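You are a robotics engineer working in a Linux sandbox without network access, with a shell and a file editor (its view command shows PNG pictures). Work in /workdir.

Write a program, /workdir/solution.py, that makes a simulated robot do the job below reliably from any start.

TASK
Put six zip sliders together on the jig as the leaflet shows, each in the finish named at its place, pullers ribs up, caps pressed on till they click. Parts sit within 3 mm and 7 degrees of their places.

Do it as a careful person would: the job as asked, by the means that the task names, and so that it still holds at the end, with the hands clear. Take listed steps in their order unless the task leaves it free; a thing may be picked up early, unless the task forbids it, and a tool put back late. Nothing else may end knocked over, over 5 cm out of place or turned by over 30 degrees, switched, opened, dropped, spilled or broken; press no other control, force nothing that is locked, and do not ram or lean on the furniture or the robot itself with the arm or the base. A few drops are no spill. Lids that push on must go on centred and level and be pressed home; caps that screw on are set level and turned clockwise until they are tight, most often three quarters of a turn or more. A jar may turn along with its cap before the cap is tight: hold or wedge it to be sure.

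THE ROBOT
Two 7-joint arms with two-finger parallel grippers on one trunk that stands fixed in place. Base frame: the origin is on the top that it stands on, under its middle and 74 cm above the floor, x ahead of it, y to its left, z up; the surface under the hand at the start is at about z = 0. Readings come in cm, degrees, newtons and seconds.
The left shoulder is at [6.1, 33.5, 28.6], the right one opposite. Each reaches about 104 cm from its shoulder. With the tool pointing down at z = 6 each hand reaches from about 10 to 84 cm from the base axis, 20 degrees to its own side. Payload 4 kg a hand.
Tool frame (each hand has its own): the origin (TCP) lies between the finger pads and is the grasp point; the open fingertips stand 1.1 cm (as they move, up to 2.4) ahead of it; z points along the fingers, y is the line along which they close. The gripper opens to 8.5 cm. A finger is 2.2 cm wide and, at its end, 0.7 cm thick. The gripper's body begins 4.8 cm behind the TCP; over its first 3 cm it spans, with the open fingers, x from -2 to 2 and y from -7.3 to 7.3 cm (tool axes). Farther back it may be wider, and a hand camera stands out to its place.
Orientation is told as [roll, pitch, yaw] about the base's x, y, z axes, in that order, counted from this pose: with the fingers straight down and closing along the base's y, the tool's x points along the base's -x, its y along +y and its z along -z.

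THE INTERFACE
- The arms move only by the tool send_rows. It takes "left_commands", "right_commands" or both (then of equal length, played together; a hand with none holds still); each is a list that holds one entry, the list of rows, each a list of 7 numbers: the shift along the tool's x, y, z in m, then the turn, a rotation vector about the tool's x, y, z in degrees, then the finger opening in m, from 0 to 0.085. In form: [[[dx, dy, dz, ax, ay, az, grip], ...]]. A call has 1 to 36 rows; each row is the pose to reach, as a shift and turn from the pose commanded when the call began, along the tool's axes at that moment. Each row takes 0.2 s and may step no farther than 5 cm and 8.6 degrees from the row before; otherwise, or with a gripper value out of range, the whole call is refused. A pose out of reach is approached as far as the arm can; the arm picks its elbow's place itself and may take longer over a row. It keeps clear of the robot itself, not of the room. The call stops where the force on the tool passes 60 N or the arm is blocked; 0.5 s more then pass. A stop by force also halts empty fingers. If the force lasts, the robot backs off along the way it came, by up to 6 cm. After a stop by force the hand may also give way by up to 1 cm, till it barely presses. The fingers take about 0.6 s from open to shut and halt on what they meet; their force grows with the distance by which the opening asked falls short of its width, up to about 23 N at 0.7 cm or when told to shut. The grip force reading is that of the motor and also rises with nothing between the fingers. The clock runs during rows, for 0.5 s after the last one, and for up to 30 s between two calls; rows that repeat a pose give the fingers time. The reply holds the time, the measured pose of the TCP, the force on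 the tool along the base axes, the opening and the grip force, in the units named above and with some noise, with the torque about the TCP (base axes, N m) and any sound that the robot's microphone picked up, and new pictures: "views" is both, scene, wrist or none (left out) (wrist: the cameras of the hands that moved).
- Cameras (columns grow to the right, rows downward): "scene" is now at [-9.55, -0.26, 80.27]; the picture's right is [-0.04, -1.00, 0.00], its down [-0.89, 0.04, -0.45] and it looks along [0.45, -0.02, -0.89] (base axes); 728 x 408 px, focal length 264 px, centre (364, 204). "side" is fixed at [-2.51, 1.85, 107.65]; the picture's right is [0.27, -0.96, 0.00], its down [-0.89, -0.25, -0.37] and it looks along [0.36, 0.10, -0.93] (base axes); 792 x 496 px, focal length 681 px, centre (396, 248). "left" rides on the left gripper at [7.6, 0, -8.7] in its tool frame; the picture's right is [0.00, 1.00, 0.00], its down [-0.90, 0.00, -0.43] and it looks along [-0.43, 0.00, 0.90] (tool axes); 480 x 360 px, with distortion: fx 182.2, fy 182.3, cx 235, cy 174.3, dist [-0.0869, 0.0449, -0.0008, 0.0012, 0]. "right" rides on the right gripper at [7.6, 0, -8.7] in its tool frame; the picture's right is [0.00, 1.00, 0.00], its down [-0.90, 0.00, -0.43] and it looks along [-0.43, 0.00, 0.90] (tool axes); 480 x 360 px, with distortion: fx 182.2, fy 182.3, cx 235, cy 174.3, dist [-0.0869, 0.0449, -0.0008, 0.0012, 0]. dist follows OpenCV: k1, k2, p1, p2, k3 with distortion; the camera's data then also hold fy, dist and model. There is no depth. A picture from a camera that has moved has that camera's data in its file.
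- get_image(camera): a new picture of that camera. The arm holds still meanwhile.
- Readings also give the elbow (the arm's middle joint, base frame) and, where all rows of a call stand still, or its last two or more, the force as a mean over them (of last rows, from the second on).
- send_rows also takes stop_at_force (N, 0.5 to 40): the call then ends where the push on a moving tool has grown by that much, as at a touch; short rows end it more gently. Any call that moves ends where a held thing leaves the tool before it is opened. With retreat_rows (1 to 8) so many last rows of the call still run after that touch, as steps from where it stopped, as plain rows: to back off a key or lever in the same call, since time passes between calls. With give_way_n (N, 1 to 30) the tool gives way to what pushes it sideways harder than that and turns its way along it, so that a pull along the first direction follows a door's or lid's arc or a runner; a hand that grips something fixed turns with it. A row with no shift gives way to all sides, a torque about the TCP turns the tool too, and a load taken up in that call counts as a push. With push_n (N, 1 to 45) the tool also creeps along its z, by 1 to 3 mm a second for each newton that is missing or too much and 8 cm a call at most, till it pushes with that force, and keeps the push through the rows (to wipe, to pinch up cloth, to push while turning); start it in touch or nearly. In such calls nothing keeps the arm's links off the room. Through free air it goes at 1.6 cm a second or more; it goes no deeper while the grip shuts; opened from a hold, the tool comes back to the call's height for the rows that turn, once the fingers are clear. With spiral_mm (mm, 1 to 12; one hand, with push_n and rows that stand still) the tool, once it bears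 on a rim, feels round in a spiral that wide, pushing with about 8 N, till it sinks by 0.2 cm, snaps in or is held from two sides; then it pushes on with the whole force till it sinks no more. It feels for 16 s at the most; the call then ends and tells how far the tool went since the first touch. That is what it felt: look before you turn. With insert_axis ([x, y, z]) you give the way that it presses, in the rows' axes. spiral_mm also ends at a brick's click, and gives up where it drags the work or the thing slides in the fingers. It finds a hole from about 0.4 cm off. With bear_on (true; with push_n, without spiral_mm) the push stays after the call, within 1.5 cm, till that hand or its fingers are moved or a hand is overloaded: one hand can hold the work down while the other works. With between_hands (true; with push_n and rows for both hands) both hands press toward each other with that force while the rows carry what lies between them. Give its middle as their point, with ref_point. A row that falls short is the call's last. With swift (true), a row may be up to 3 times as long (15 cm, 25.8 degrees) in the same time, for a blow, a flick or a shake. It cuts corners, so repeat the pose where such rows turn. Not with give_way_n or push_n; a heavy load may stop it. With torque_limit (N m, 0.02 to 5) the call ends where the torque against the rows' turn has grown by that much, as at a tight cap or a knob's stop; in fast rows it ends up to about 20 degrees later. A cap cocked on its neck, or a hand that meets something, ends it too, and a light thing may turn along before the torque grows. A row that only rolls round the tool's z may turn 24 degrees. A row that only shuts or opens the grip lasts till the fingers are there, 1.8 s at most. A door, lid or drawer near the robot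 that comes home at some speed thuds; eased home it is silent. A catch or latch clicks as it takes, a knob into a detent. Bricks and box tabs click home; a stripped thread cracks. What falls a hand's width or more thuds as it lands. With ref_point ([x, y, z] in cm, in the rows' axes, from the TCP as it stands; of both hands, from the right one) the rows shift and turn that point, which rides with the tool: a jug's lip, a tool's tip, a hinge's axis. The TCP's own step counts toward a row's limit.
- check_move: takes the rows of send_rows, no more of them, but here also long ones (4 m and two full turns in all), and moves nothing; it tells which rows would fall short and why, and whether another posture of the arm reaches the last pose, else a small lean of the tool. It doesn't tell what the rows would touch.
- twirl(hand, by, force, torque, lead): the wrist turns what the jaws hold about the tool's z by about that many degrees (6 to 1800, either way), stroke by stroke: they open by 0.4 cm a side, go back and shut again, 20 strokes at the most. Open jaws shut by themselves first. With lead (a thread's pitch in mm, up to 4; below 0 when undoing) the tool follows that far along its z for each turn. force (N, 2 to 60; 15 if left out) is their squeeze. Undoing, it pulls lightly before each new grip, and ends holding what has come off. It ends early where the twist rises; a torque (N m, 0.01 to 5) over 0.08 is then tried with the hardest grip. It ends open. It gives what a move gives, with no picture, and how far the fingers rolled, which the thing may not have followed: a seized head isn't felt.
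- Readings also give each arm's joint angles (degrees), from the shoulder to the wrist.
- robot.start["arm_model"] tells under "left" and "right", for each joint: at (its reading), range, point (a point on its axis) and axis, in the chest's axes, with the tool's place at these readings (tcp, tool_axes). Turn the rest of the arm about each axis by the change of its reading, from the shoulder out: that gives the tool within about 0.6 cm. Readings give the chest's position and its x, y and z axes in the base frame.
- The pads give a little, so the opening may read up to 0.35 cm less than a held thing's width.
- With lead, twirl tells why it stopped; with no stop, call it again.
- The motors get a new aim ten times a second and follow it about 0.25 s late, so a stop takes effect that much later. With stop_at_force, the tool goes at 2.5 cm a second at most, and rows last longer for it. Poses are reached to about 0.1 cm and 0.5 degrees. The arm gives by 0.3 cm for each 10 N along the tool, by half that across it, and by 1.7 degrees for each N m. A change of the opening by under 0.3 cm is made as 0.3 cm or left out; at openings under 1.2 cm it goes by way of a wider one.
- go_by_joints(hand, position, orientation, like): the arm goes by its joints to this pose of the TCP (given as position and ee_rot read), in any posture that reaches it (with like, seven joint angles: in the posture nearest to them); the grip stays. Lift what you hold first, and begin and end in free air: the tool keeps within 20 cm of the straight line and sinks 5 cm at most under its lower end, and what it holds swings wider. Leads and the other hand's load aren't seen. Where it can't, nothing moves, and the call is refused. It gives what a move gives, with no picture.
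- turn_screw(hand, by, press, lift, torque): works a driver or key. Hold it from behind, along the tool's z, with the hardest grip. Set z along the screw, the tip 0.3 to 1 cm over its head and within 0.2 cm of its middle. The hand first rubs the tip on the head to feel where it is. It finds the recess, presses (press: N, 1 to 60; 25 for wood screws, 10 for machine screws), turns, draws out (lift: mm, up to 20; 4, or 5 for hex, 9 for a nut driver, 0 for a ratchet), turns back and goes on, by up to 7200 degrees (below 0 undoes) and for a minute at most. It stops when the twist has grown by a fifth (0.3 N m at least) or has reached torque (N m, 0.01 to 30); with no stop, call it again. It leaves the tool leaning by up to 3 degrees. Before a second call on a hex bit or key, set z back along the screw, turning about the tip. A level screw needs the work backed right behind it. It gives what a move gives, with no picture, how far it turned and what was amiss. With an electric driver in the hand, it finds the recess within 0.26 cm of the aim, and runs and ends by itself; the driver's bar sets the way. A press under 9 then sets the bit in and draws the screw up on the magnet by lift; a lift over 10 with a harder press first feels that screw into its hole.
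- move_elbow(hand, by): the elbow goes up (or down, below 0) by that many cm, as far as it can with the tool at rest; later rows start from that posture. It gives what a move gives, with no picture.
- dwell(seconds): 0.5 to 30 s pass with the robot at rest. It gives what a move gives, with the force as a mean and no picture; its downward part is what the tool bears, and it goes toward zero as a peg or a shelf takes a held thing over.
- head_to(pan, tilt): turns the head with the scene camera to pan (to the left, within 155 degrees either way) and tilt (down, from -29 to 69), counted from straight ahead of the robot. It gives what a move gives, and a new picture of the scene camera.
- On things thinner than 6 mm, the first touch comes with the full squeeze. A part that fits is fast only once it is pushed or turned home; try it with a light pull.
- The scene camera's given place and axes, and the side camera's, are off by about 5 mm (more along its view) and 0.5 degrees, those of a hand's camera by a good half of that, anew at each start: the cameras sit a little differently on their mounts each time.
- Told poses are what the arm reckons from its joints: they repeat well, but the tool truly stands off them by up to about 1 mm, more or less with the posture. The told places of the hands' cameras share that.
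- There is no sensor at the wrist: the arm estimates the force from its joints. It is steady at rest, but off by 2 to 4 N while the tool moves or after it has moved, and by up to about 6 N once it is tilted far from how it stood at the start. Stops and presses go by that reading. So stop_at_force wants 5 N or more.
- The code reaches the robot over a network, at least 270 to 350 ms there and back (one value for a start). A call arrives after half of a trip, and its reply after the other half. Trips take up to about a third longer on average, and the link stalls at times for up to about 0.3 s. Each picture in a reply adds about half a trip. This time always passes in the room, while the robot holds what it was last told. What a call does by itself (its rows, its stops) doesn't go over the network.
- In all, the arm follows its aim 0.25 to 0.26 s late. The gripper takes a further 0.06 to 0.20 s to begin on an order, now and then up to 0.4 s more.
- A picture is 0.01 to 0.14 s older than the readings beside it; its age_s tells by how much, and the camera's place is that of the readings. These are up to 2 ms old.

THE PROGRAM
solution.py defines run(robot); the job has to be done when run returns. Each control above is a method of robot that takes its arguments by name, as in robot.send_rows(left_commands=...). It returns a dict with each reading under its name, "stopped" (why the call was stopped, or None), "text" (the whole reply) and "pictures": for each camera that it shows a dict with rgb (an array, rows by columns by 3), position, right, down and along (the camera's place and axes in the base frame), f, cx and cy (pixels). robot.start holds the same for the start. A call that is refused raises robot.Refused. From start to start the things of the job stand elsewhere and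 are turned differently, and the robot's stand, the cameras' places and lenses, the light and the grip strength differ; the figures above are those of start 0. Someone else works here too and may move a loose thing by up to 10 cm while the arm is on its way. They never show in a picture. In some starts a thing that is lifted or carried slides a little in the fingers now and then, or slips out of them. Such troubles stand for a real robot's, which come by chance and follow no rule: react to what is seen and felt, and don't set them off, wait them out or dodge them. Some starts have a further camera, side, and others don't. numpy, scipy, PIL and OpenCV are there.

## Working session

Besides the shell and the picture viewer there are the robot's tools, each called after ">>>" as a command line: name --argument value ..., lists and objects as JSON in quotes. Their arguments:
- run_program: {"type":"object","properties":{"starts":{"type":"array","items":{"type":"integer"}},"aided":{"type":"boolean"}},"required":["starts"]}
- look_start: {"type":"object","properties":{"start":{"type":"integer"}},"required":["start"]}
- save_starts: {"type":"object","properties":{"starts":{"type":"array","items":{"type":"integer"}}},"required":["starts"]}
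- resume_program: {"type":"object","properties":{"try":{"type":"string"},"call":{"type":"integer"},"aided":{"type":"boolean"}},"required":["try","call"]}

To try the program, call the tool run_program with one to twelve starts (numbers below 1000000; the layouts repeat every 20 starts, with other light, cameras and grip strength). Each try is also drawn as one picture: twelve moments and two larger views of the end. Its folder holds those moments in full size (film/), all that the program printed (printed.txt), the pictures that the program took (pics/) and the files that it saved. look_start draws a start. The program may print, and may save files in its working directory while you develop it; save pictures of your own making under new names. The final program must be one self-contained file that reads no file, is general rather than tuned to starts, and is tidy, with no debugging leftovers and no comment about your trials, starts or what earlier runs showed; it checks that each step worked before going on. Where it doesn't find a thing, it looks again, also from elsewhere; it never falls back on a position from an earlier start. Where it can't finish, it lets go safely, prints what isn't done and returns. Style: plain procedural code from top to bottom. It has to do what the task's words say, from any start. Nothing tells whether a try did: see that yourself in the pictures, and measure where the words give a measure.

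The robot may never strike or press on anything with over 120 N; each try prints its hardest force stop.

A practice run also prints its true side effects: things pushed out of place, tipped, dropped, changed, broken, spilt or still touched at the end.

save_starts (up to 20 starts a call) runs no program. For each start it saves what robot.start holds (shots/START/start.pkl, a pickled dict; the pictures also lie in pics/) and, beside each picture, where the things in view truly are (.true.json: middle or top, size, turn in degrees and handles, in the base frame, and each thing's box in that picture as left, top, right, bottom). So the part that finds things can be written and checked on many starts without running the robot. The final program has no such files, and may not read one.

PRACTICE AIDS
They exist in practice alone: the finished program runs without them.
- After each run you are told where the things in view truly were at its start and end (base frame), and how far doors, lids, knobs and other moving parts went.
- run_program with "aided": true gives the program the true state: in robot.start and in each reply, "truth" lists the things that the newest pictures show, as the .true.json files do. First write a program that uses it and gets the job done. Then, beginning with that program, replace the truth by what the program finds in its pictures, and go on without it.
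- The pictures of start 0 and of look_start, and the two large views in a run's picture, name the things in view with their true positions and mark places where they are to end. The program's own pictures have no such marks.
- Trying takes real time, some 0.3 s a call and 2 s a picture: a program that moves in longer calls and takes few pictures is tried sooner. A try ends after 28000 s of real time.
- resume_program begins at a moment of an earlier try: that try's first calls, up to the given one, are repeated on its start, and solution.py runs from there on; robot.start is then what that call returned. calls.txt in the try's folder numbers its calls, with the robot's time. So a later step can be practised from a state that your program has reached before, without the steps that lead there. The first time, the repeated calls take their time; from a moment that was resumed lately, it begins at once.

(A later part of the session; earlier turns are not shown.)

View /workdir/v/m0.jpg

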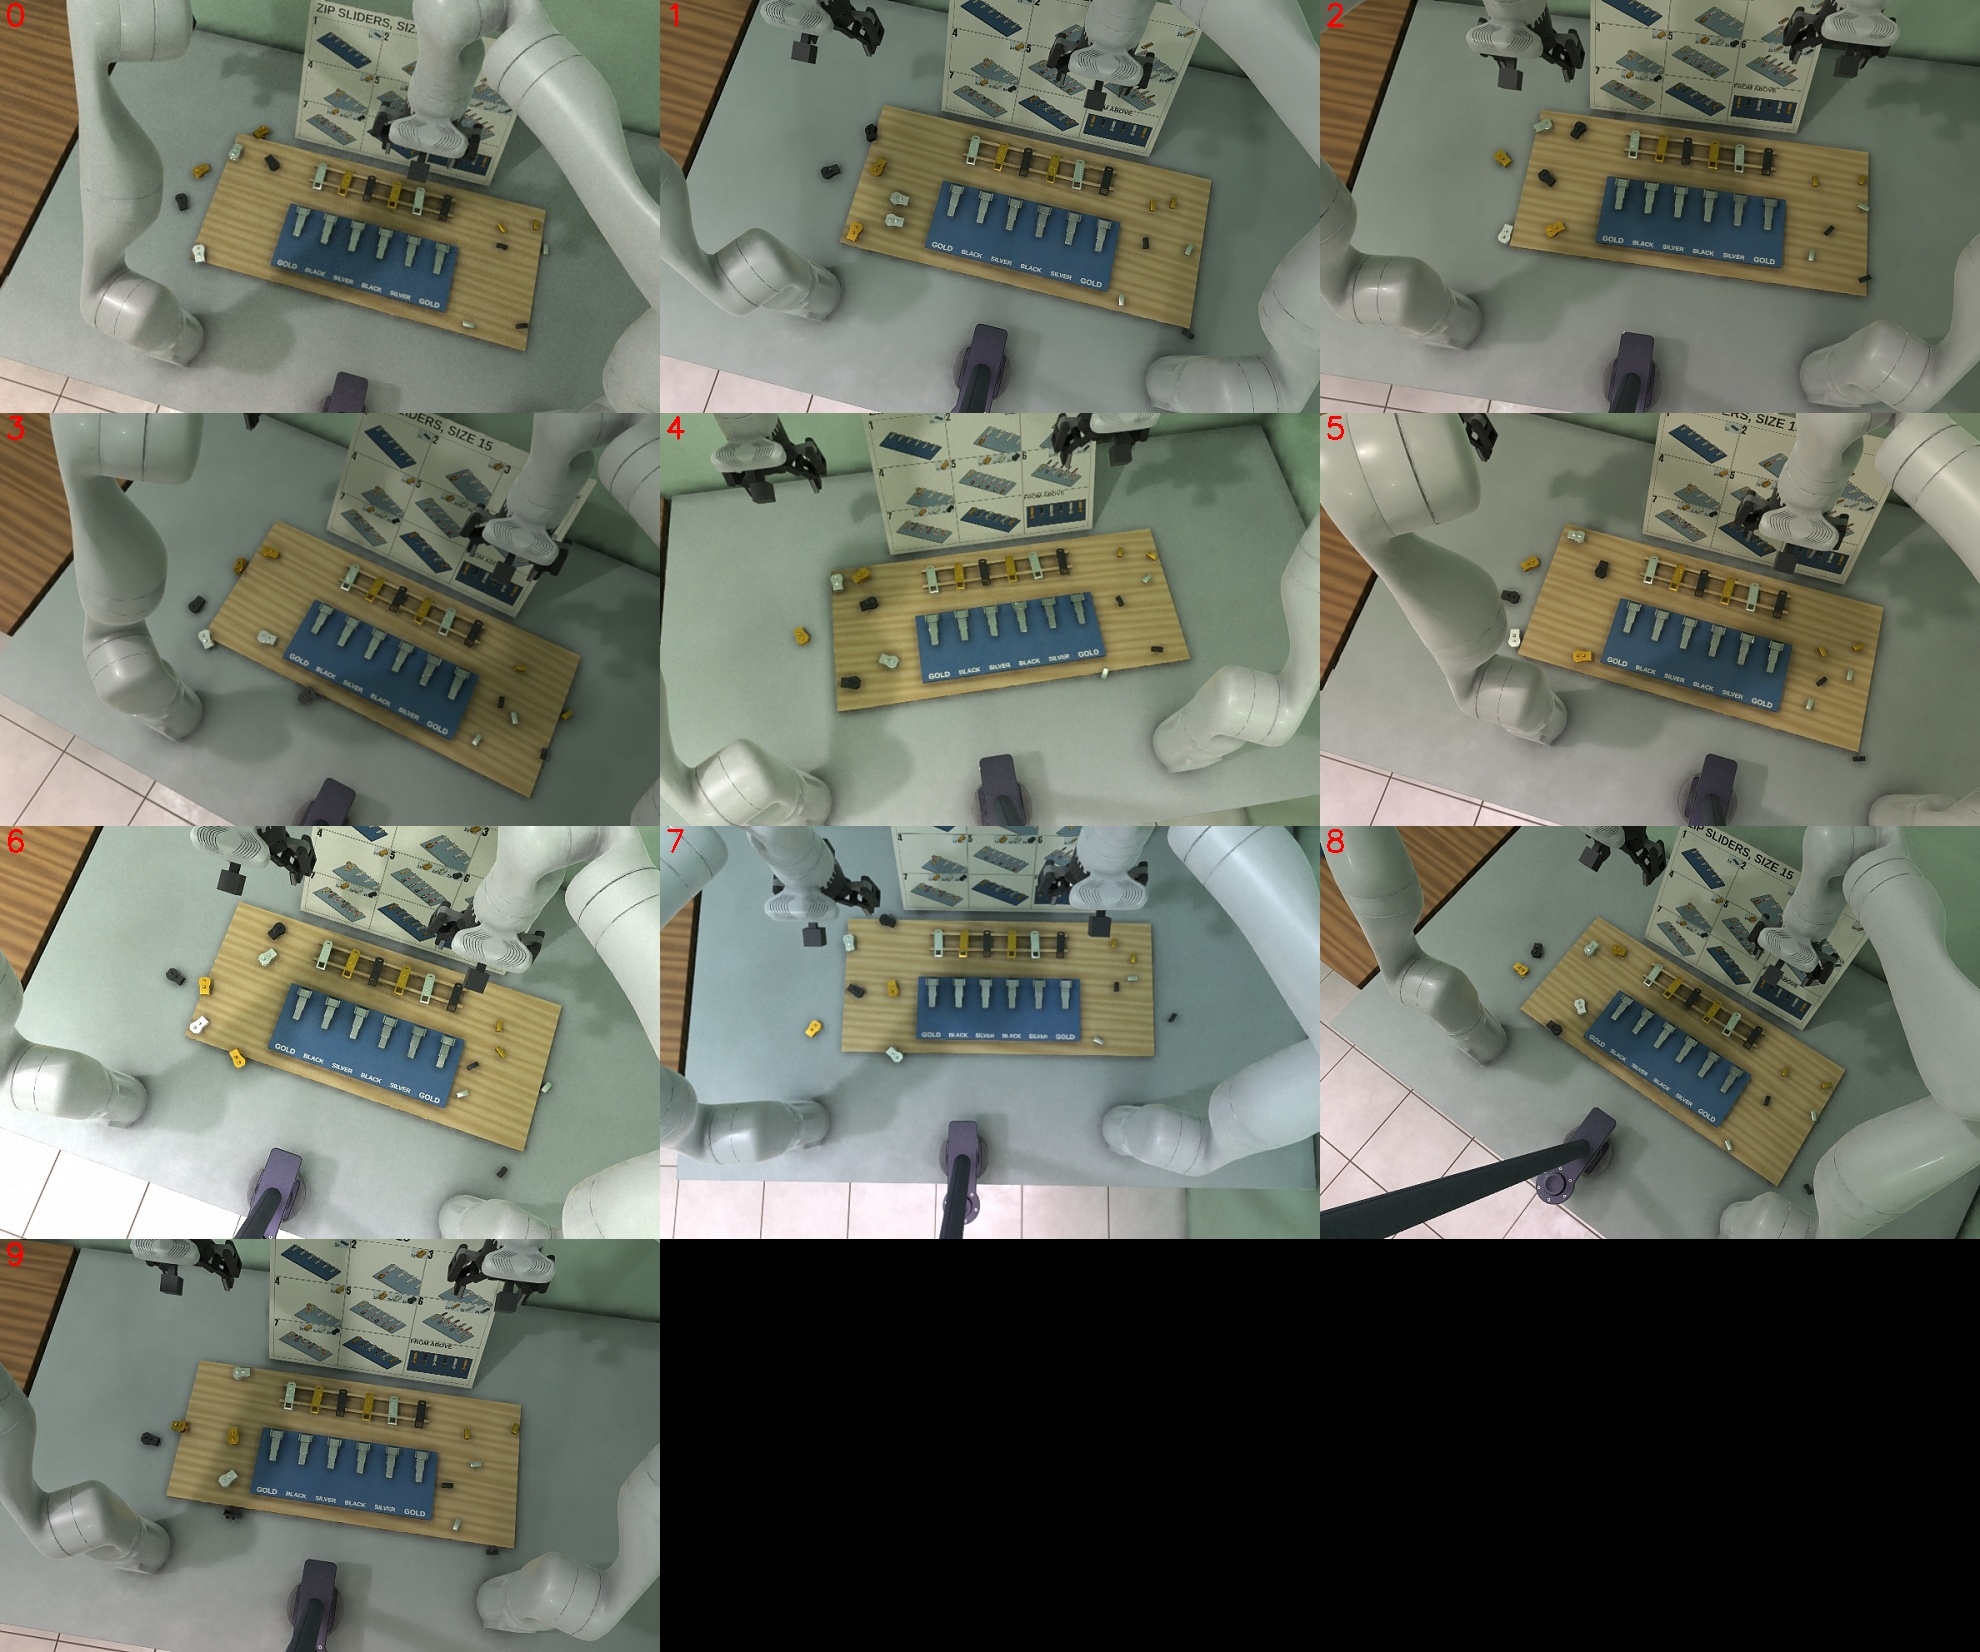

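View /workdir/v/m1.jpg

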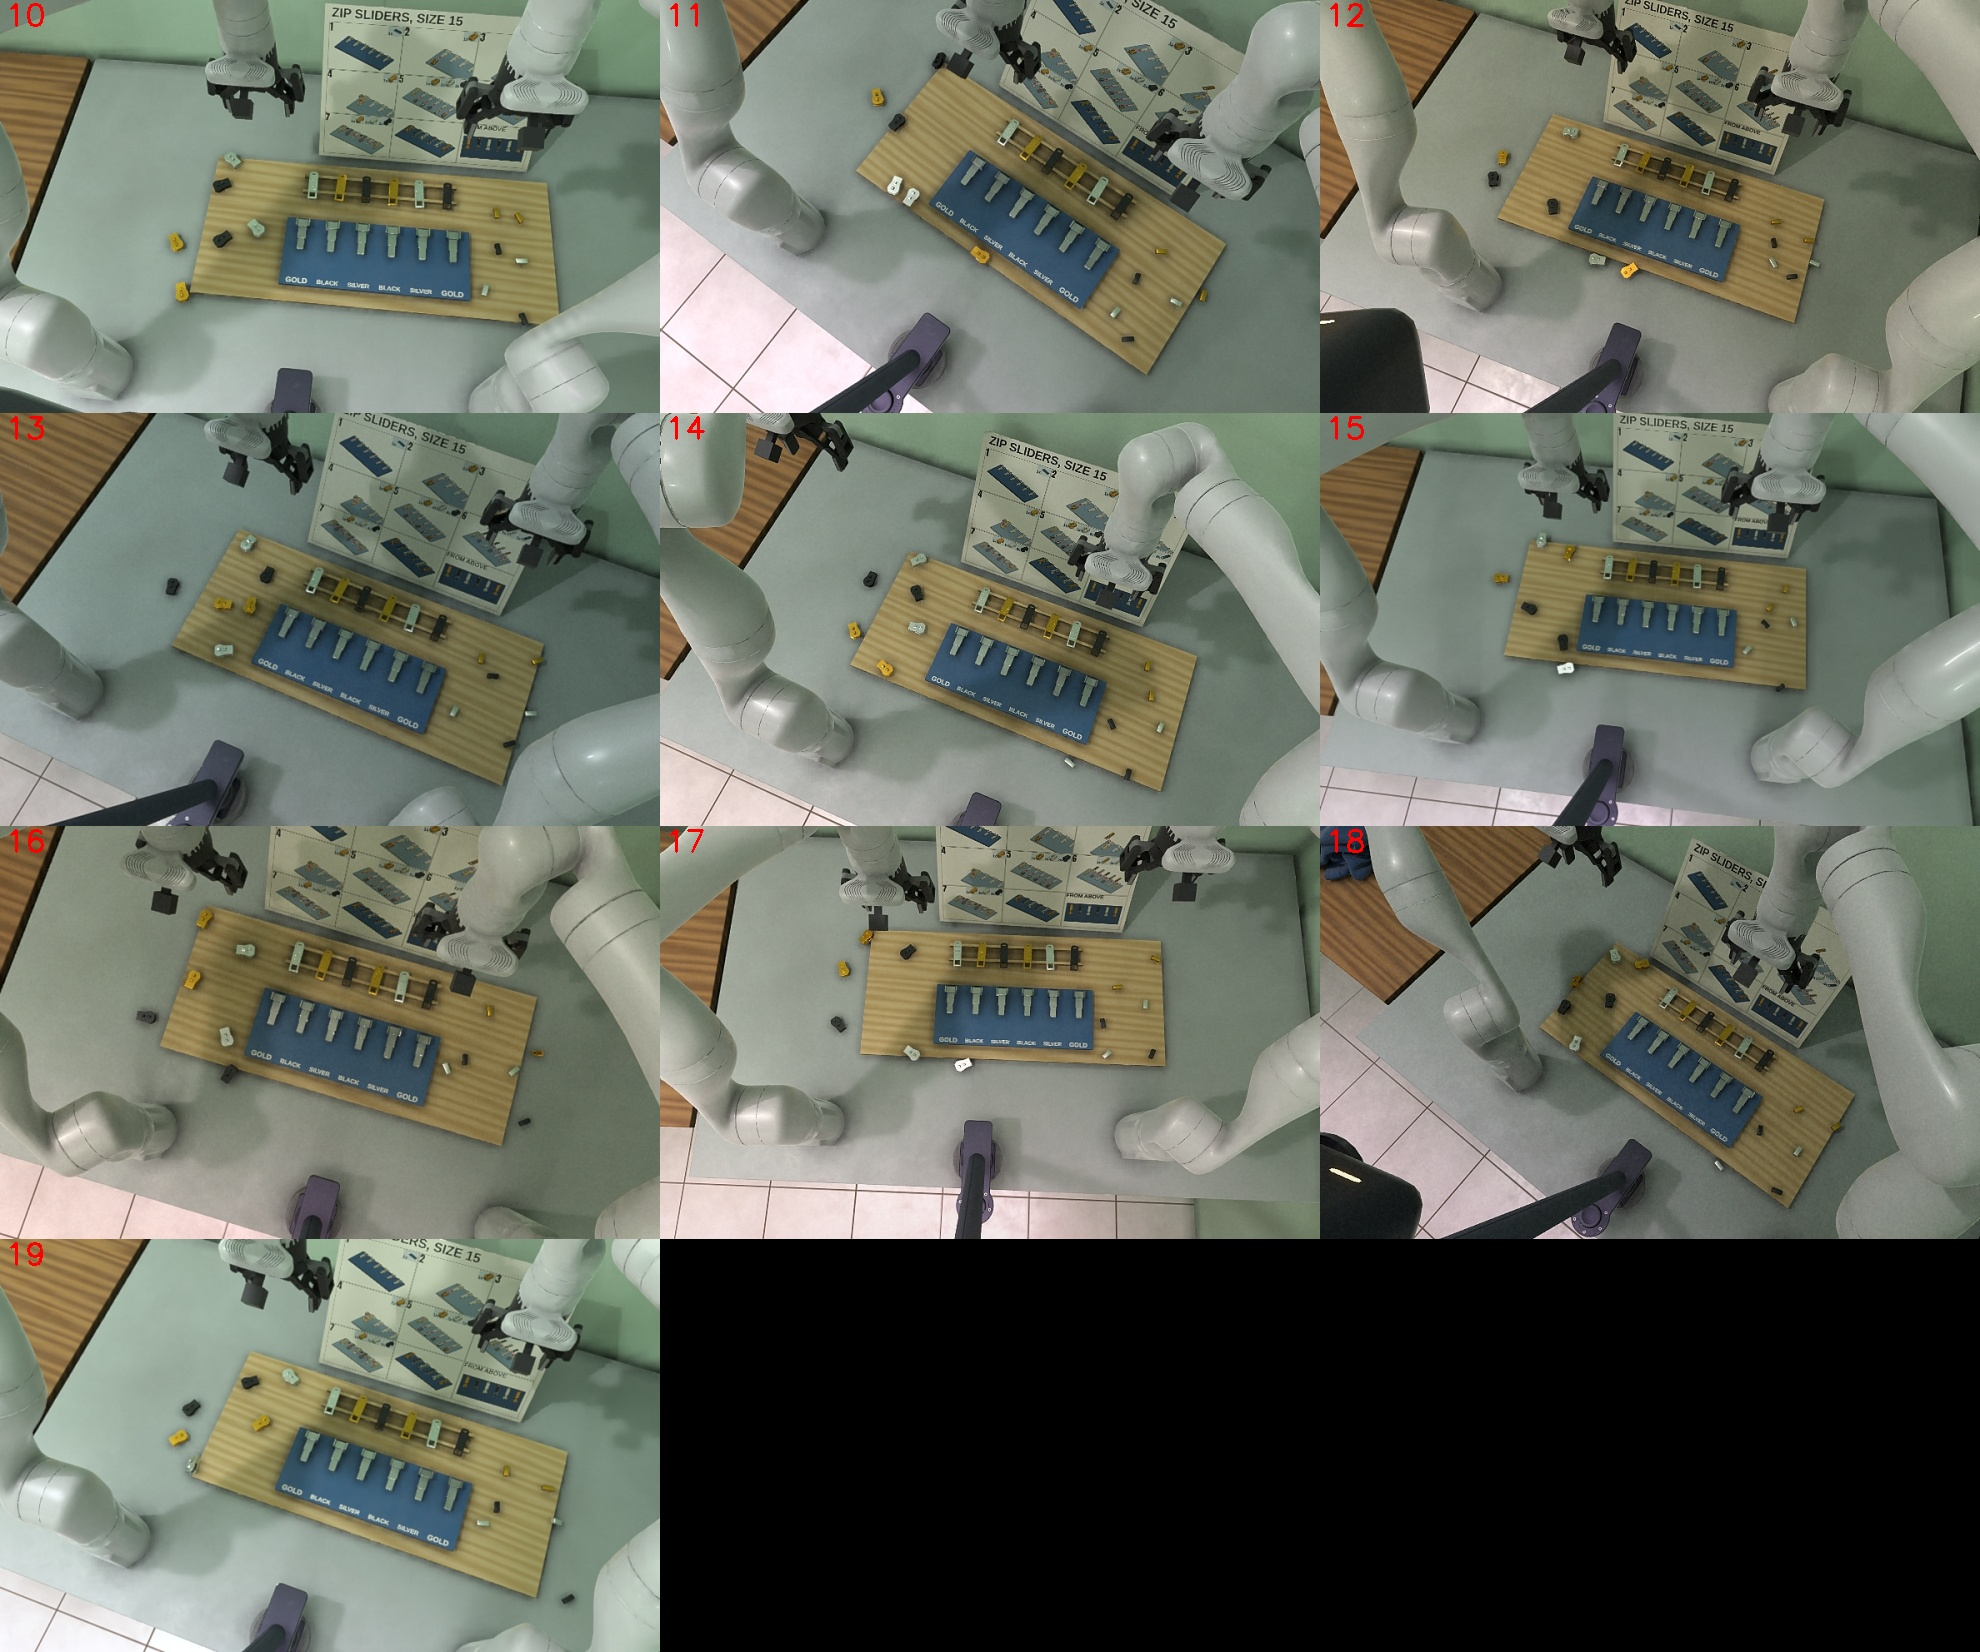

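```bash
cd /workdir; cat > lib0.py <<'EOF'
import numpy as np, cv2, time, pickle
from scipy.spatial.transform import Rotation as Rot
DOWN = np.diag([-1.0, 1.0, -1.0])
def ori(roll=0, pitch=0, yaw=0):
    return Rot.from_euler('xyz', [roll, pitch, yaw], degrees=True).as_matrix() @ DOWN
S = {}
def note(r):
    S['r'] = r
    return r
def pose(h):
    r = S['r']
    return np.array(r[h + '_position'], float), ori(*r[h + '_ee_rot'])
def init(robot):
    S['robot'] = robot; S['r'] = robot.start
    for h in ('left', 'right'):
        S[h] = pose(h); S[h + 'g'] = min(8.5, robot.start[h + '_grip_width'])
def show(h, tag=''):
    r = S['r']
    print(tag, 't', r['time'], 'p', r[h + '_position'], 'rot', r[h + '_ee_rot'], 'F', r[h + '_contact_force'], 'M', r[h+'_moment'], 'w', r[h + '_grip_width'], 'gf', r[h + '_grasp_force'], 'stop', r['stopped'], [l for l in r['text'].split('\n') if not l.startswith(('left_','right_','time','chest','head'))])
def move(h, p=None, R=None, g=None, step=4.0, astep=8.0, hold=0, **kw):
    robot = S['robot']
    p0, R0 = S[h]
    p = p0 if p is None else np.array(p, float)
    R = R0 if R is None else R
    if g is not None: S[h + 'g'] = g
    while True:
        p0, R0 = S[h]
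        d = R0.T @ (p - p0); rv = Rot.from_matrix(R0.T @ R).as_rotvec(degrees=True)
        n = max(1, int(np.ceil(max(np.linalg.norm(d) / step, np.linalg.norm(rv) / astep))))
        m = min(n, 36 - hold)
        rows = [[*(d * k / n / 100), *(rv * k / n), S[h + 'g'] / 100] for k in range(1, m + 1)]
        rows += [rows[-1]] * hold
        rows = [[float(v) for v in r] for r in rows]
        r = note(robot.send_rows(**{h + '_commands': [rows]}, **kw))
        if r['stopped'] or 'push_n' in kw:
            S[h] = pose(h); return r
        S[h] = (p0 + R0 @ d * m / n, R0 @ Rot.from_rotvec(rv * m / n, degrees=True).as_matrix())
        if m == n: return r
def snap(h):
    r = S['robot'].get_image(camera=h)
    return r['pictures'][h]
def cam_at(h, target, dist, R):
    """Place the hand so that its camera looks at target from dist."""
    c = np.array(target) - dist * (R @ np.array([-0.4294, 0, 0.9031]))
    return c - R @ np.array([7.6, 0, -8.7])
EOF
cat > e1.py <<'EOF'
def run(robot):
    init(robot)
    h='right'
    # leaflet
    R=ori(0,-35,0)
    move(h,[36,3.5,25],R,hold=2); show(h); snap(h)
    for z,x in ((22,40),(14,38),(8,37)):
        for y in (12.5,3.5,-5.5):
            move(h,[x+4,y,z+2],R,hold=2); show(h); snap(h)
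    R=ori()
    move(h,[36,3.5,15],R,hold=2); show(h); snap(h)
    move(h,[36,3.5,8],R,hold=2); show(h); snap(h)
    move(h,[44,3.5,6],R,hold=2); show(h); snap(h)
    r=robot.get_image(camera='scene')
    print(r['text'])
    print(r.keys())
EOF
cat lib0.py e1.py > solution.py
```

```text
(no output)
```

>>> run_program --starts '[0]' --aided true

```text
start 0: the program ran to its end; ended at 34 s after 27 calls; force stops 0; side effects: none; picture: runs/002_start0/film.png
truly, at the start (base frame, cm): gold slider body middle [51.5, 31.7, 1.3], turned 59.0 degrees; gold slider puller middle [44.5, 11.2, 1.9], turned -93.0 degrees; black slider body middle [31.9, 42.3, 0.8], turned 123.0 degrees; black slider puller middle [44.5, -9.6, 1.9], turned -92.0 degrees; silver slider body middle [45.3, 35.2, 1.7], turned -96.0 degrees; silver slider puller middle [44.5, 16.6, 1.9], turned -88.0 degrees; black slider body middle [44.9, 27.1, 1.7], turned -39.0 degrees; black slider puller middle [44.5, 6.1, 1.9], turned -89.0 degrees; silver slider body middle [22.2, 34.7, 1.7], turned 118.0 degrees; silver slider puller middle [44.5, -4.2, 1.9], turned -87.0 degrees; gold slider body middle [39.6, 41.1, 0.8], turned -130.0 degrees; gold slider puller middle [44.5, 0.9, 1.9], turned -91.0 degrees; gold slider cap middle [43.6, -21.4, 1.3], turned -47.0 degrees; black slider cap middle [25.3, -28.1, 1.3], turned -160.0 degrees; silver slider cap middle [41.8, -30.6, 0.4], turned 96.0 degrees; black slider cap middle [39.8, -22.0, 1.3], turned -3.0 degrees
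truly, at the end (base frame, cm): gold slider body middle [51.5, 31.7, 1.3], turned 59.0 degrees; gold slider puller middle [44.5, 11.2, 1.9], turned -93.0 degrees; black slider body middle [31.9, 42.3, 0.8], turned 123.0 degrees; black slider puller middle [44.5, -9.6, 1.9], turned -92.0 degrees; silver slider body middle [45.3, 35.2, 1.7], turned -96.0 degrees; silver slider puller middle [44.5, 16.6, 1.9], turned -88.0 degrees; black slider body middle [44.9, 27.1, 1.7], turned -39.0 degrees; black slider puller middle [44.5, 6.1, 1.9], turned -89.0 degrees; silver slider body middle [22.2, 34.7, 1.7], turned 118.0 degrees; silver slider puller middle [44.5, -4.2, 1.9], turned -87.0 degrees; gold slider body middle [39.6, 41.1, 0.8], turned -130.0 degrees; gold slider puller middle [44.5, 0.9, 1.9], turned -91.0 degrees; gold slider cap middle [43.6, -21.4, 1.3], turned -47.0 degrees; black slider cap middle [25.3, -28.1, 1.3], turned -160.0 degrees; silver slider cap middle [41.8, -30.6, 0.4], turned 96.0 degrees; black slider cap middle [39.8, -22.0, 1.3], turned -3.0 degrees
 t 2.2 p [35.95, 3.5, 25.01] rot [-0.3, -34.9, 0.2] F [-0.4, 1.8, -0.2] M [-0.09, -0.03, -0.04] w 8.53 gf 0.1 stop None ["right joints allow a turn about the tool's z of: [320.0, -100.0]"]
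 t 4.8 p [44.0, 12.53, 23.97] rot [-0.3, -34.9, 0.2] F [-0.7, 1.0, 0.2] M [-0.19, -0.06, 0.08] w 8.53 gf 0.1 stop None ["right joints allow a turn about the tool's z of: [270.0, -90.0]"]
 t 7.3 p [43.97, 3.46, 23.98] rot [0.2, -35.0, -0.1] F [0.0, 1.0, -1.6] M [-0.06, -0.07, 0.06] w 8.53 gf 0.0 stop None ["right joints allow a turn about the tool's z of: [290.0, -90.0]"]
 t 9.6 p [43.96, -5.52, 23.96] rot [0.2, -35.0, -0.1] F [0.1, 0.5, -0.2] M [-0.04, -0.06, 0.08] w 8.53 gf 0.0 stop None ["right joints allow a turn about the tool's z of: [360.0, -80.0]"]
 t 12.4 p [41.96, 12.51, 16.04] rot [0.1, -35.0, -0.1] F [0.9, 1.0, 0.2] M [-0.1, 0.04, -0.01] w 8.53 gf 0.0 stop None ["right joints allow a turn about the tool's z of: [210.0, -100.0]"]
 t 14.8 p [41.99, 3.49, 16.01] rot [0.2, -35.0, -0.1] F [0.4, 2.2, 0.9] M [-0.26, 0.19, -0.14] w 8.53 gf 0.1 stop None ["right joints allow a turn about the tool's z of: [230.0, -110.0]"]
 t 17.2 p [41.95, -5.47, 15.97] rot [0.2, -35.0, -0.1] F [0.9, 0.3, 1.5] M [0.0, 0.33, -0.04] w 8.53 gf 0.0 stop None ["right joints allow a turn about the tool's z of: [300.0, -110.0]"]
 t 20.2 p [40.97, 12.55, 9.97] rot [0.1, -35.0, -0.1] F [-0.3, 1.0, 1.6] M [0.04, 0.1, 0.01] w 8.53 gf 0.1 stop None ["right joints allow a turn about the tool's z of: [200.0, -110.0]"]
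 t 22.5 p [40.96, 3.51, 9.96] rot [0.2, -35.0, -0.1] F [-0.7, 0.9, 0.9] M [-0.07, 0.08, -0.08] w 8.53 gf 0.1 stop None ["right joints allow a turn about the tool's z of: [230.0, -120.0]"]
 t 24.8 p [40.97, -5.46, 10.0] rot [0.2, -35.0, -0.1] F [0.7, 0.3, 1.5] M [-0.09, 0.25, 0.09] w 8.53 gf 0.1 stop None ["right joints allow a turn about the tool's z of: [360.0, -140.0]"]
 t 28.2 p [35.99, 3.55, 15.02] rot [0.0, 0.1, 0.0] F [0.7, -1.3, 0.9] M [0.26, 0.03, 0.02] w 8.53 gf 0.1 stop None ["right joints allow a turn about the tool's z of: [360.0, -100.0]"]
 t 30.3 p [35.95, 3.53, 7.96] rot [-0.1, 0.1, 0.0] F [-0.5, 1.0, 1.5] M [-0.14, -0.11, -0.01] w 8.53 gf 0.0 stop None ["right joints allow a turn about the tool's z of: [360.0, -100.0]"]
 t 32.8 p [44.03, 3.51, 5.96] rot [-0.1, 0.1, 0.0] F [-0.5, 1.0, 2.0] M [-0.19, 0.0, -0.07] w 8.53 gf 0.0 stop None ["right joints allow a turn about the tool's z of: [360.0, -80.0]"]
taken
dict_keys(['stopped', 'text', 'taken', 'truth', 'pictures'])
```

```bash
cd /workdir; ls runs/002_start0 runs/002_start0/pics | head -80; cat > mont.py <<'EOF'
import sys,cv2,numpy as np,glob
def mont(files,out,cols=3,scale=1.0,flip=True,crop=None,gamma=1.0):
    ims=[]
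    for f in files:
        im=cv2.imread(f) if isinstance(f,str) else f
        if crop: im=im[crop[1]:crop[3],crop[0]:crop[2]]
        if flip: im=im[::-1,::-1]
        im=cv2.resize(im,None,fx=scale,fy=scale,interpolation=cv2.INTER_CUBIC if scale>1 else cv2.INTER_AREA)
        if gamma!=1: im=(255*(im/255.)**gamma).astype(np.uint8)
        im=np.ascontiguousarray(im)
        if isinstance(f,str): cv2.putText(im,f.split('/')[-1][:-4],(3,14),0,0.5,(0,0,255),1)
        ims.append(im)
    H=max(i.shape[0] for i in ims);W=max(i.shape[1] for i in ims)
    ims=[cv2.copyMakeBorder(i,0,H-i.shape[0],0,W-i.shape[1],0) for i in ims]
    while len(ims)%cols: ims.append(np.zeros_like(ims[0]))
    cv2.imwrite(out,np.vstack([np.hstack(ims[r:r+cols]) for r in range(0,len(ims),cols)]))
EOF
python3 -c "
from mont import *
f=sorted(glob.glob('runs/002_start0/pics/*right.png'));print(f)
mont(f[1:],'v/a.png',cols=4)"
```

```text
runs/002_start0:
calls.txt
film
film.png
pics
printed.txt
solution.py

runs/002_start0/pics:
000_left.json
000_left.png
000_right.json
000_right.png
000_scene.json
000_scene.png
000_side.json
000_side.png
002_right.json
002_right.png
004_right.json
004_right.png
007_right.json
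007_right.png
009_right.json
009_right.png
012_right.json
012_right.png
014_right.json
014_right.png
016_right.json
016_right.png
019_right.json
019_right.png
021_right.json
021_right.png
024_right.json
024_right.png
027_right.json
027_right.png
029_right.json
029_right.png
031_right.json
031_right.png
032_scene.json
032_scene.png
['runs/002_start0/pics/000_right.png', 'runs/002_start0/pics/002_right.png', 'runs/002_start0/pics/004_right.png', 'runs/002_start0/pics/007_right.png', 'runs/002_start0/pics/009_right.png', 'runs/002_start0/pics/012_right.png', 'runs/002_start0/pics/014_right.png', 'runs/002_start0/pics/016_right.png', 'runs/002_start0/pics/019_right.png', 'runs/002_start0/pics/021_right.png', 'runs/002_start0/pics/024_right.png', 'runs/002_start0/pics/027_right.png', 'runs/002_start0/pics/029_right.png', 'runs/002_start0/pics/031_right.png']
```

View /workdir/v/a.png

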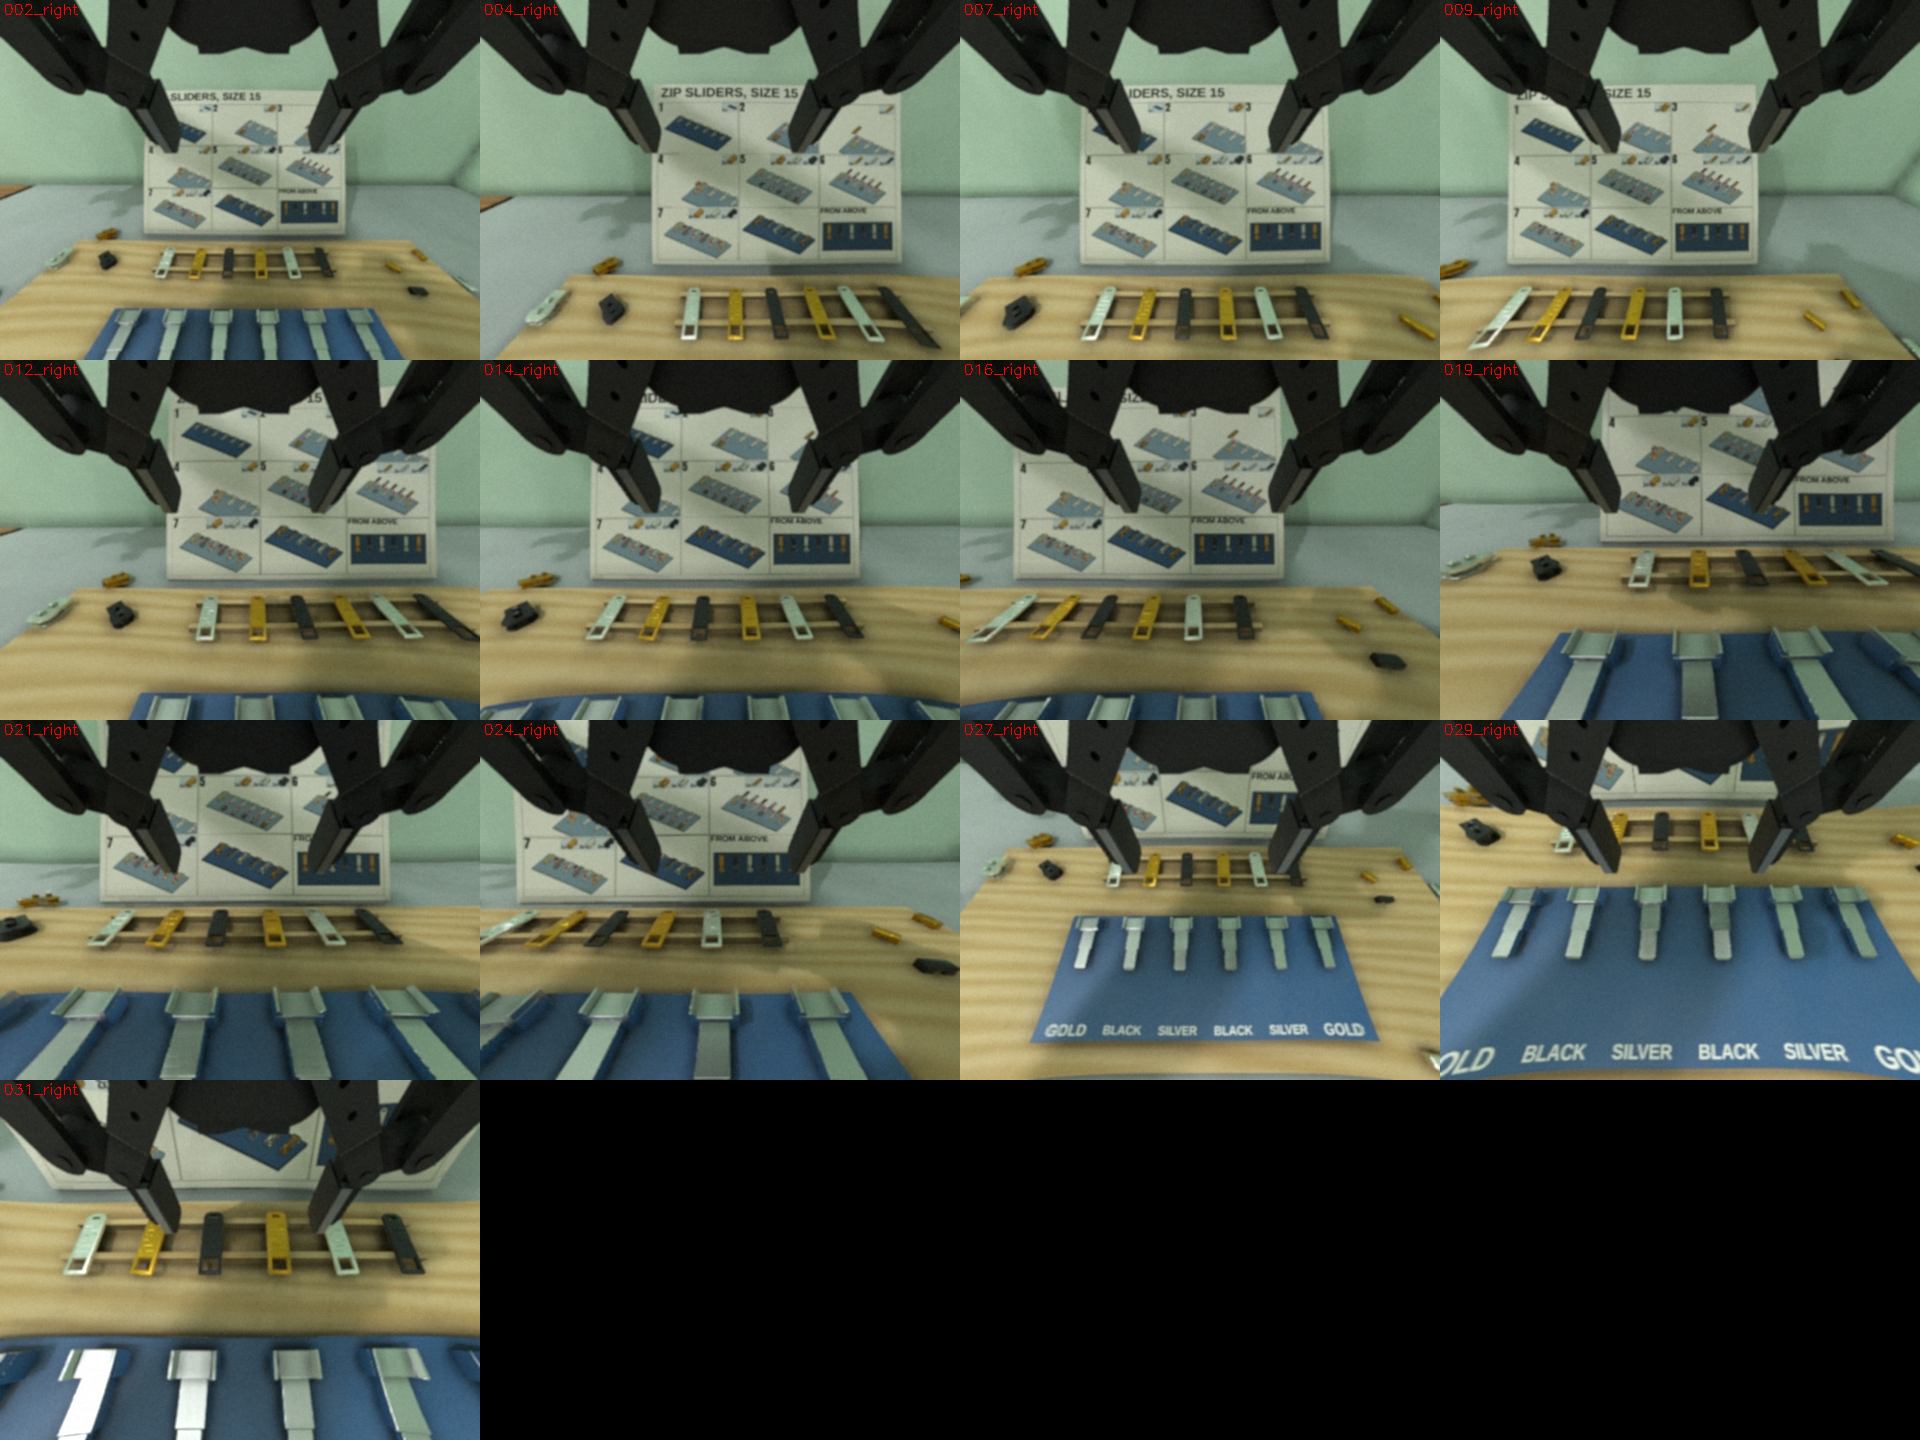

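```bash
cd /workdir; cat > geo.py <<'EOF'
import json,cv2,numpy as np
def load(f):
    c=json.load(open(f[:-4]+'.json'))
    for k in ('position','right','down','along','dist'):
        if k in c: c[k]=np.array(c[k],float)
    c['rgb']=cv2.imread(f)[:,:,::-1].copy()
    return c
def Kmat(c): return np.array([[c['f'],0,c['cx']],[0,c.get('fy',c['f']),c['cy']],[0,0,1.]])
def Rc(c): return np.array([c['right'],c['down'],c['along']])
def proj(c,P):
    P=np.asarray(P,float); q=(P-c['position'])@Rc(c).T
    x=q[...,0]/q[...,2];y=q[...,1]/q[...,2]
    if 'dist' in c:
        k1,k2,p1,p2,k3=c['dist'];r2=x*x+y*y;g=1+k1*r2+k2*r2*r2+k3*r2**3
        x,y=x*g+2*p1*x*y+p2*(r2+2*x*x),y*g+p1*(r2+2*y*y)+2*p2*x*y
    return np.stack([c['f']*x+c['cx'],c.get('fy',c['f'])*y+c['cy']],-1)
def ray(c,uv):
    uv=np.asarray(uv,float).reshape(-1,1,2)
    n=cv2.undistortPointsIter(uv,Kmat(c),c.get('dist',np.zeros(5)),None,None,(3,40,1e-9)).reshape(-1,2)
    d=np.c_[n,np.ones(len(n))]@Rc(c)
    return d/np.linalg.norm(d,axis=1,keepdims=True)
def tri(obs):
    A=np.zeros((3,3));b=np.zeros(3)
    for c,uv in obs:
        d=ray(c,uv)[0];M=np.eye(3)-np.outer(d,d);A+=M;b+=M@c['position']
    return np.linalg.solve(A,b)
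def onz(c,uv,z):
    d=ray(c,uv);return c['position']+d*((z-c['position'][2])/d[:,2:3])
def ortho(c,o,ex,ey,W,H,s,interp=cv2.INTER_CUBIC):
    u,v=np.meshgrid(np.arange(W),np.arange(H))
    P=np.array(o)+u[...,None]*s*np.array(ex)+v[...,None]*s*np.array(ey)
    m=proj(c,P).astype(np.float32)
    return cv2.remap(c['rgb'],m[...,0],m[...,1],interp)
EOF
python3 -c "
from geo import *
import pickle
a=load('runs/002_start0/pics/004_right.png');b=load('runs/002_start0/pics/009_right.png');d=load('runs/002_start0/pics/012_right.png');e=load('runs/002_start0/pics/016_right.png')
F=lambda x,y,col,row:(479-(x-480*col),359-(y-360*row))
print(tri([(a,F(653,264,1,0)),(b,F(1507,264,3,0)),(d,F(167,578,0,1))]))
print(tri([(a,F(901,264,1,0)),(b,F(1757,264,3,0)),(d,F(435,578,0,1))]))
print(tri([(a,F(656,84,1,0)),(b,F(1511,84,3,0))]))
for i in range(20):
    out=[]
    for h in ('left','right'):
        c=load(f'shots/{i}/pics/000_{h}.png');g=cv2.cvtColor(c['rgb'],cv2.COLOR_RGB2GRAY).astype(float)
        gx=np.hypot(cv2.Sobel(g,-1,1,0),cv2.Sobel(g,-1,0,1))[200:330,60:420]
        gb=cv2.GaussianBlur(g,(0,0),2);gy=np.hypot(cv2.Sobel(gb,-1,1,0),cv2.Sobel(gb,-1,0,1))[200:330,60:420]
        n=(g-cv2.GaussianBlur(g,(0,0),2))[335:355,200:270].std()
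        out+= [round(np.percentile(gx,99.5)/np.percentile(gy,99.5),2),round(n,2),c['f'],c['cx'],c['cy'],c['dist'][:2]]
    print(i,*out)
"
```

```text
[51.76897387 24.01530421  0.89276219]
[ 52.03723681 -17.70002203   0.50601237]
[67.49500911 24.05842996 26.77735217]
0 2.17 1.13 182.2 235.0 174.3 [-0.0869  0.0449] 1.85 1.64 182.2 235.0 174.3 [-0.0869  0.0449]
1 2.49 1.61 182.2 235.0 174.3 [-0.0869  0.0449] 2.05 2.17 182.2 235.0 174.3 [-0.0869  0.0449]
2 1.78 0.6 182.2 235.0 174.3 [-0.0869  0.0449] 1.8 0.63 182.2 235.0 174.3 [-0.0869  0.0449]
3 2.22 1.97 182.2 235.0 174.3 [-0.0869  0.0449] 2.43 2.01 182.2 235.0 174.3 [-0.0869  0.0449]
4 2.33 1.6 182.2 235.0 174.3 [-0.0869  0.0449] 2.27 0.76 182.2 235.0 174.3 [-0.0869  0.0449]
5 2.38 1.14 182.2 235.0 174.3 [-0.0869  0.0449] 1.93 1.74 182.2 235.0 174.3 [-0.0869  0.0449]
6 2.49 0.84 182.2 235.0 174.3 [-0.0869  0.0449] 2.57 0.99 182.2 235.0 174.3 [-0.0869  0.0449]
7 2.18 2.29 182.2 235.0 174.3 [-0.0869  0.0449] 1.87 1.7 182.2 235.0 174.3 [-0.0869  0.0449]
8 2.63 0.87 182.2 235.0 174.3 [-0.0869  0.0449] 2.69 1.38 182.2 235.0 174.3 [-0.0869  0.0449]
9 2.68 0.84 182.2 235.0 174.3 [-0.0869  0.0449] 2.59 1.96 182.2 235.0 174.3 [-0.0869  0.0449]
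10 2.11 1.19 182.2 235.0 174.3 [-0.0869  0.0449] 2.36 1.52 182.2 235.0 174.3 [-0.0869  0.0449]
11 2.29 0.61 182.2 235.0 174.3 [-0.0869  0.0449] 2.36 1.2 182.2 235.0 174.3 [-0.0869  0.0449]
12 2.03 0.71 182.2 235.0 174.3 [-0.0869  0.0449] 2.5 1.73 182.2 235.0 174.3 [-0.0869  0.0449]
13 2.47 1.67 182.2 235.0 174.3 [-0.0869  0.0449] 2.24 1.63 182.2 235.0 174.3 [-0.0869  0.0449]
14 2.35 1.49 182.2 235.0 174.3 [-0.0869  0.0449] 2.25 2.27 182.2 235.0 174.3 [-0.0869  0.0449]
15 2.0 1.16 182.2 235.0 174.3 [-0.0869  0.0449] 2.31 0.95 182.2 235.0 174.3 [-0.0869  0.0449]
16 2.11 0.73 182.2 235.0 174.3 [-0.0869  0.0449] 2.65 0.87 182.2 235.0 174.3 [-0.0869  0.0449]
17 2.33 2.22 182.2 235.0 174.3 [-0.0869  0.0449] 2.13 1.9 182.2 235.0 174.3 [-0.0869  0.0449]
18 2.23 1.52 182.2 235.0 174.3 [-0.0869  0.0449] 2.33 1.01 182.2 235.0 174.3 [-0.0869  0.0449]
19 2.63 0.81 182.2 235.0 174.3 [-0.0869  0.0449] 2.17 1.01 182.2 235.0 174.3 [-0.0869  0.0449]
```

```bash
cd /workdir; python3 -c "
import json,glob,pickle
for i in range(20):
    T={}
    for f in glob.glob(f'shots/{i}/pics/*.true.json'):
        for t in json.load(open(f))['things']:
            T[(t['name'],tuple(t['centre']))]=t
    P=sorted([(-t['centre'][1],t['centre'][0],t['name'][0],t['yaw'],t['tilt']) for t in T.values() if 'puller' in t['name']])
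    print(i,P[0],''.join(p[2] for p in P),[p[3] for p in P],'tilts',[(t['name'].split()[-1],t['tilt']) for t in T.values() if t['tilt']], len(T), set(t['name'] for t in T.values() if 'slider' not in t['name']))
"
```

```text
0 (-16.6, 44.5, 's', -88.0, 0) sgbgsb [-88.0, -93.0, -89.0, -91.0, -87.0, -92.0] tilts [('body', 17)] 16 set()
1 (-11.6, 39.5, 's', -88.0, 0) sgbgsb [-88.0, -93.0, -89.0, -91.0, -87.0, -92.0] tilts [('body', 30)] 16 set()
2 (-6.6, 44.5, 's', -88.0, 0) sgbgsb [-88.0, -93.0, -89.0, -91.0, -87.0, -92.0] tilts [] 16 set()
3 (-16.6, 44.5, 's', -88.0, 0) sgbgsb [-88.0, -93.0, -89.0, -91.0, -87.0, -92.0] tilts [('body', 26), ('body', 16), ('body', 29)] 16 set()
4 (-6.6, 44.5, 's', -88.0, 0) sgbgsb [-88.0, -93.0, -89.0, -91.0, -87.0, -92.0] tilts [] 16 set()
5 (-21.6, 39.5, 's', -88.0, 0) sgbgsb [-88.0, -93.0, -89.0, -91.0, -87.0, -92.0] tilts [('cap', 90)] 16 set()
6 (-6.6, 44.5, 's', -88.0, 0) sgbgsb [-88.0, -93.0, -89.0, -91.0, -87.0, -92.0] tilts [('body', 24)] 16 set()
7 (-6.6, 44.5, 's', -88.0, 0) sgbgsb [-88.0, -93.0, -89.0, -91.0, -87.0, -92.0] tilts [('body', 30)] 16 set()
8 (-11.6, 39.5, 's', -88.0, 0) sgbgsb [-88.0, -93.0, -89.0, -91.0, -87.0, -92.0] tilts [] 16 set()
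9 (-11.6, 39.5, 's', -88.0, 0) sgbgsb [-88.0, -93.0, -89.0, -91.0, -87.0, -92.0] tilts [('body', 90), ('body', 25), ('cap', 90)] 16 set()
10 (-1.6, 44.5, 's', -88.0, 0) sgbgsb [-88.0, -93.0, -89.0, -91.0, -87.0, -92.0] tilts [] 16 set()
11 (-11.6, 44.5, 's', -88.0, 0) sgbgsb [-88.0, -93.0, -89.0, -91.0, -87.0, -92.0] tilts [('body', 37)] 16 set()
12 (-16.6, 44.5, 's', -88.0, 0) sgbgsb [-88.0, -93.0, -89.0, -91.0, -87.0, -92.0] tilts [('body', 18)] 16 set()
13 (-1.6, 44.5, 's', -88.0, 0) sgbgsb [-88.0, -93.0, -89.0, -91.0, -87.0, -92.0] tilts [] 16 set()
14 (-16.6, 44.5, 's', -88.0, 0) sgbgsb [-88.0, -93.0, -89.0, -91.0, -87.0, -92.0] tilts [] 16 set()
15 (-6.6, 44.5, 's', -88.0, 0) sgbgsb [-88.0, -93.0, -89.0, -91.0, -87.0, -92.0] tilts [('body', 29), ('cap', 36)] 16 set()
16 (-16.6, 44.5, 's', -88.0, 0) sgbgsb [-88.0, -93.0, -89.0, -91.0, -87.0, -92.0] tilts [('body', 17)] 16 set()
17 (-6.6, 44.5, 's', -88.0, 0) sgbgsb [-88.0, -93.0, -89.0, -91.0, -87.0, -92.0] tilts [('body', 19), ('body', 18)] 16 set()
18 (-16.6, 39.5, 's', -88.0, 0) sgbgsb [-88.0, -93.0, -89.0, -91.0, -87.0, -92.0] tilts [('body', 30)] 16 set()
19 (-6.6, 44.5, 's', -88.0, 0) sgbgsb [-88.0, -93.0, -89.0, -91.0, -87.0, -92.0] tilts [('body', 36), ('cap', 35)] 16 set()
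```

```bash
cd /workdir; cat > e2.py <<'EOF'
def run(robot):
    init(robot)
    h='right'
    n=np.array([-0.858,0,0.513]); up=np.array([0.513,0,0.858])
    o=np.array([51.9,3.15,0.7])
    R=ori(0,-45,0)
    move(h,[40,3.5,28],R)
    for v in (22.5,14,5.5):
        for y in (13.5,0,-13.5):
            tgt=o+up*(v+3.5)+np.array([0,y,0])
            p=tgt+n*3.5
            move(h,p,R,hold=2); show(h); snap(h)
            move(h,p+[0,1.5,0],R,hold=2); snap(h)
    move(h,[38,3.5,20],R)
    # jig from the side, hand looking toward +y
    for yaw,pitch,p in ((0,0,[36.5,6,5.2]),(0,20,[33.5,6,5.2]),(90,0,[35,-5,5.2]),(90,-30,[35,-12,5.2]),(90,-50,[35,-14,4.5]),(45,-30,[31,-13,5]),(0,-50,[27,6,5])):
        move(h,S[h][0]+[0,0,4])
        move(h,np.array(p)+[0,0,4],ori(0,pitch,yaw))
        move(h,p,hold=2); show(h); snap(h)
    move(h,S[h][0]+[0,0,10])
EOF
cat lib0.py e2.py > solution.py
```

```text
(no output)
```

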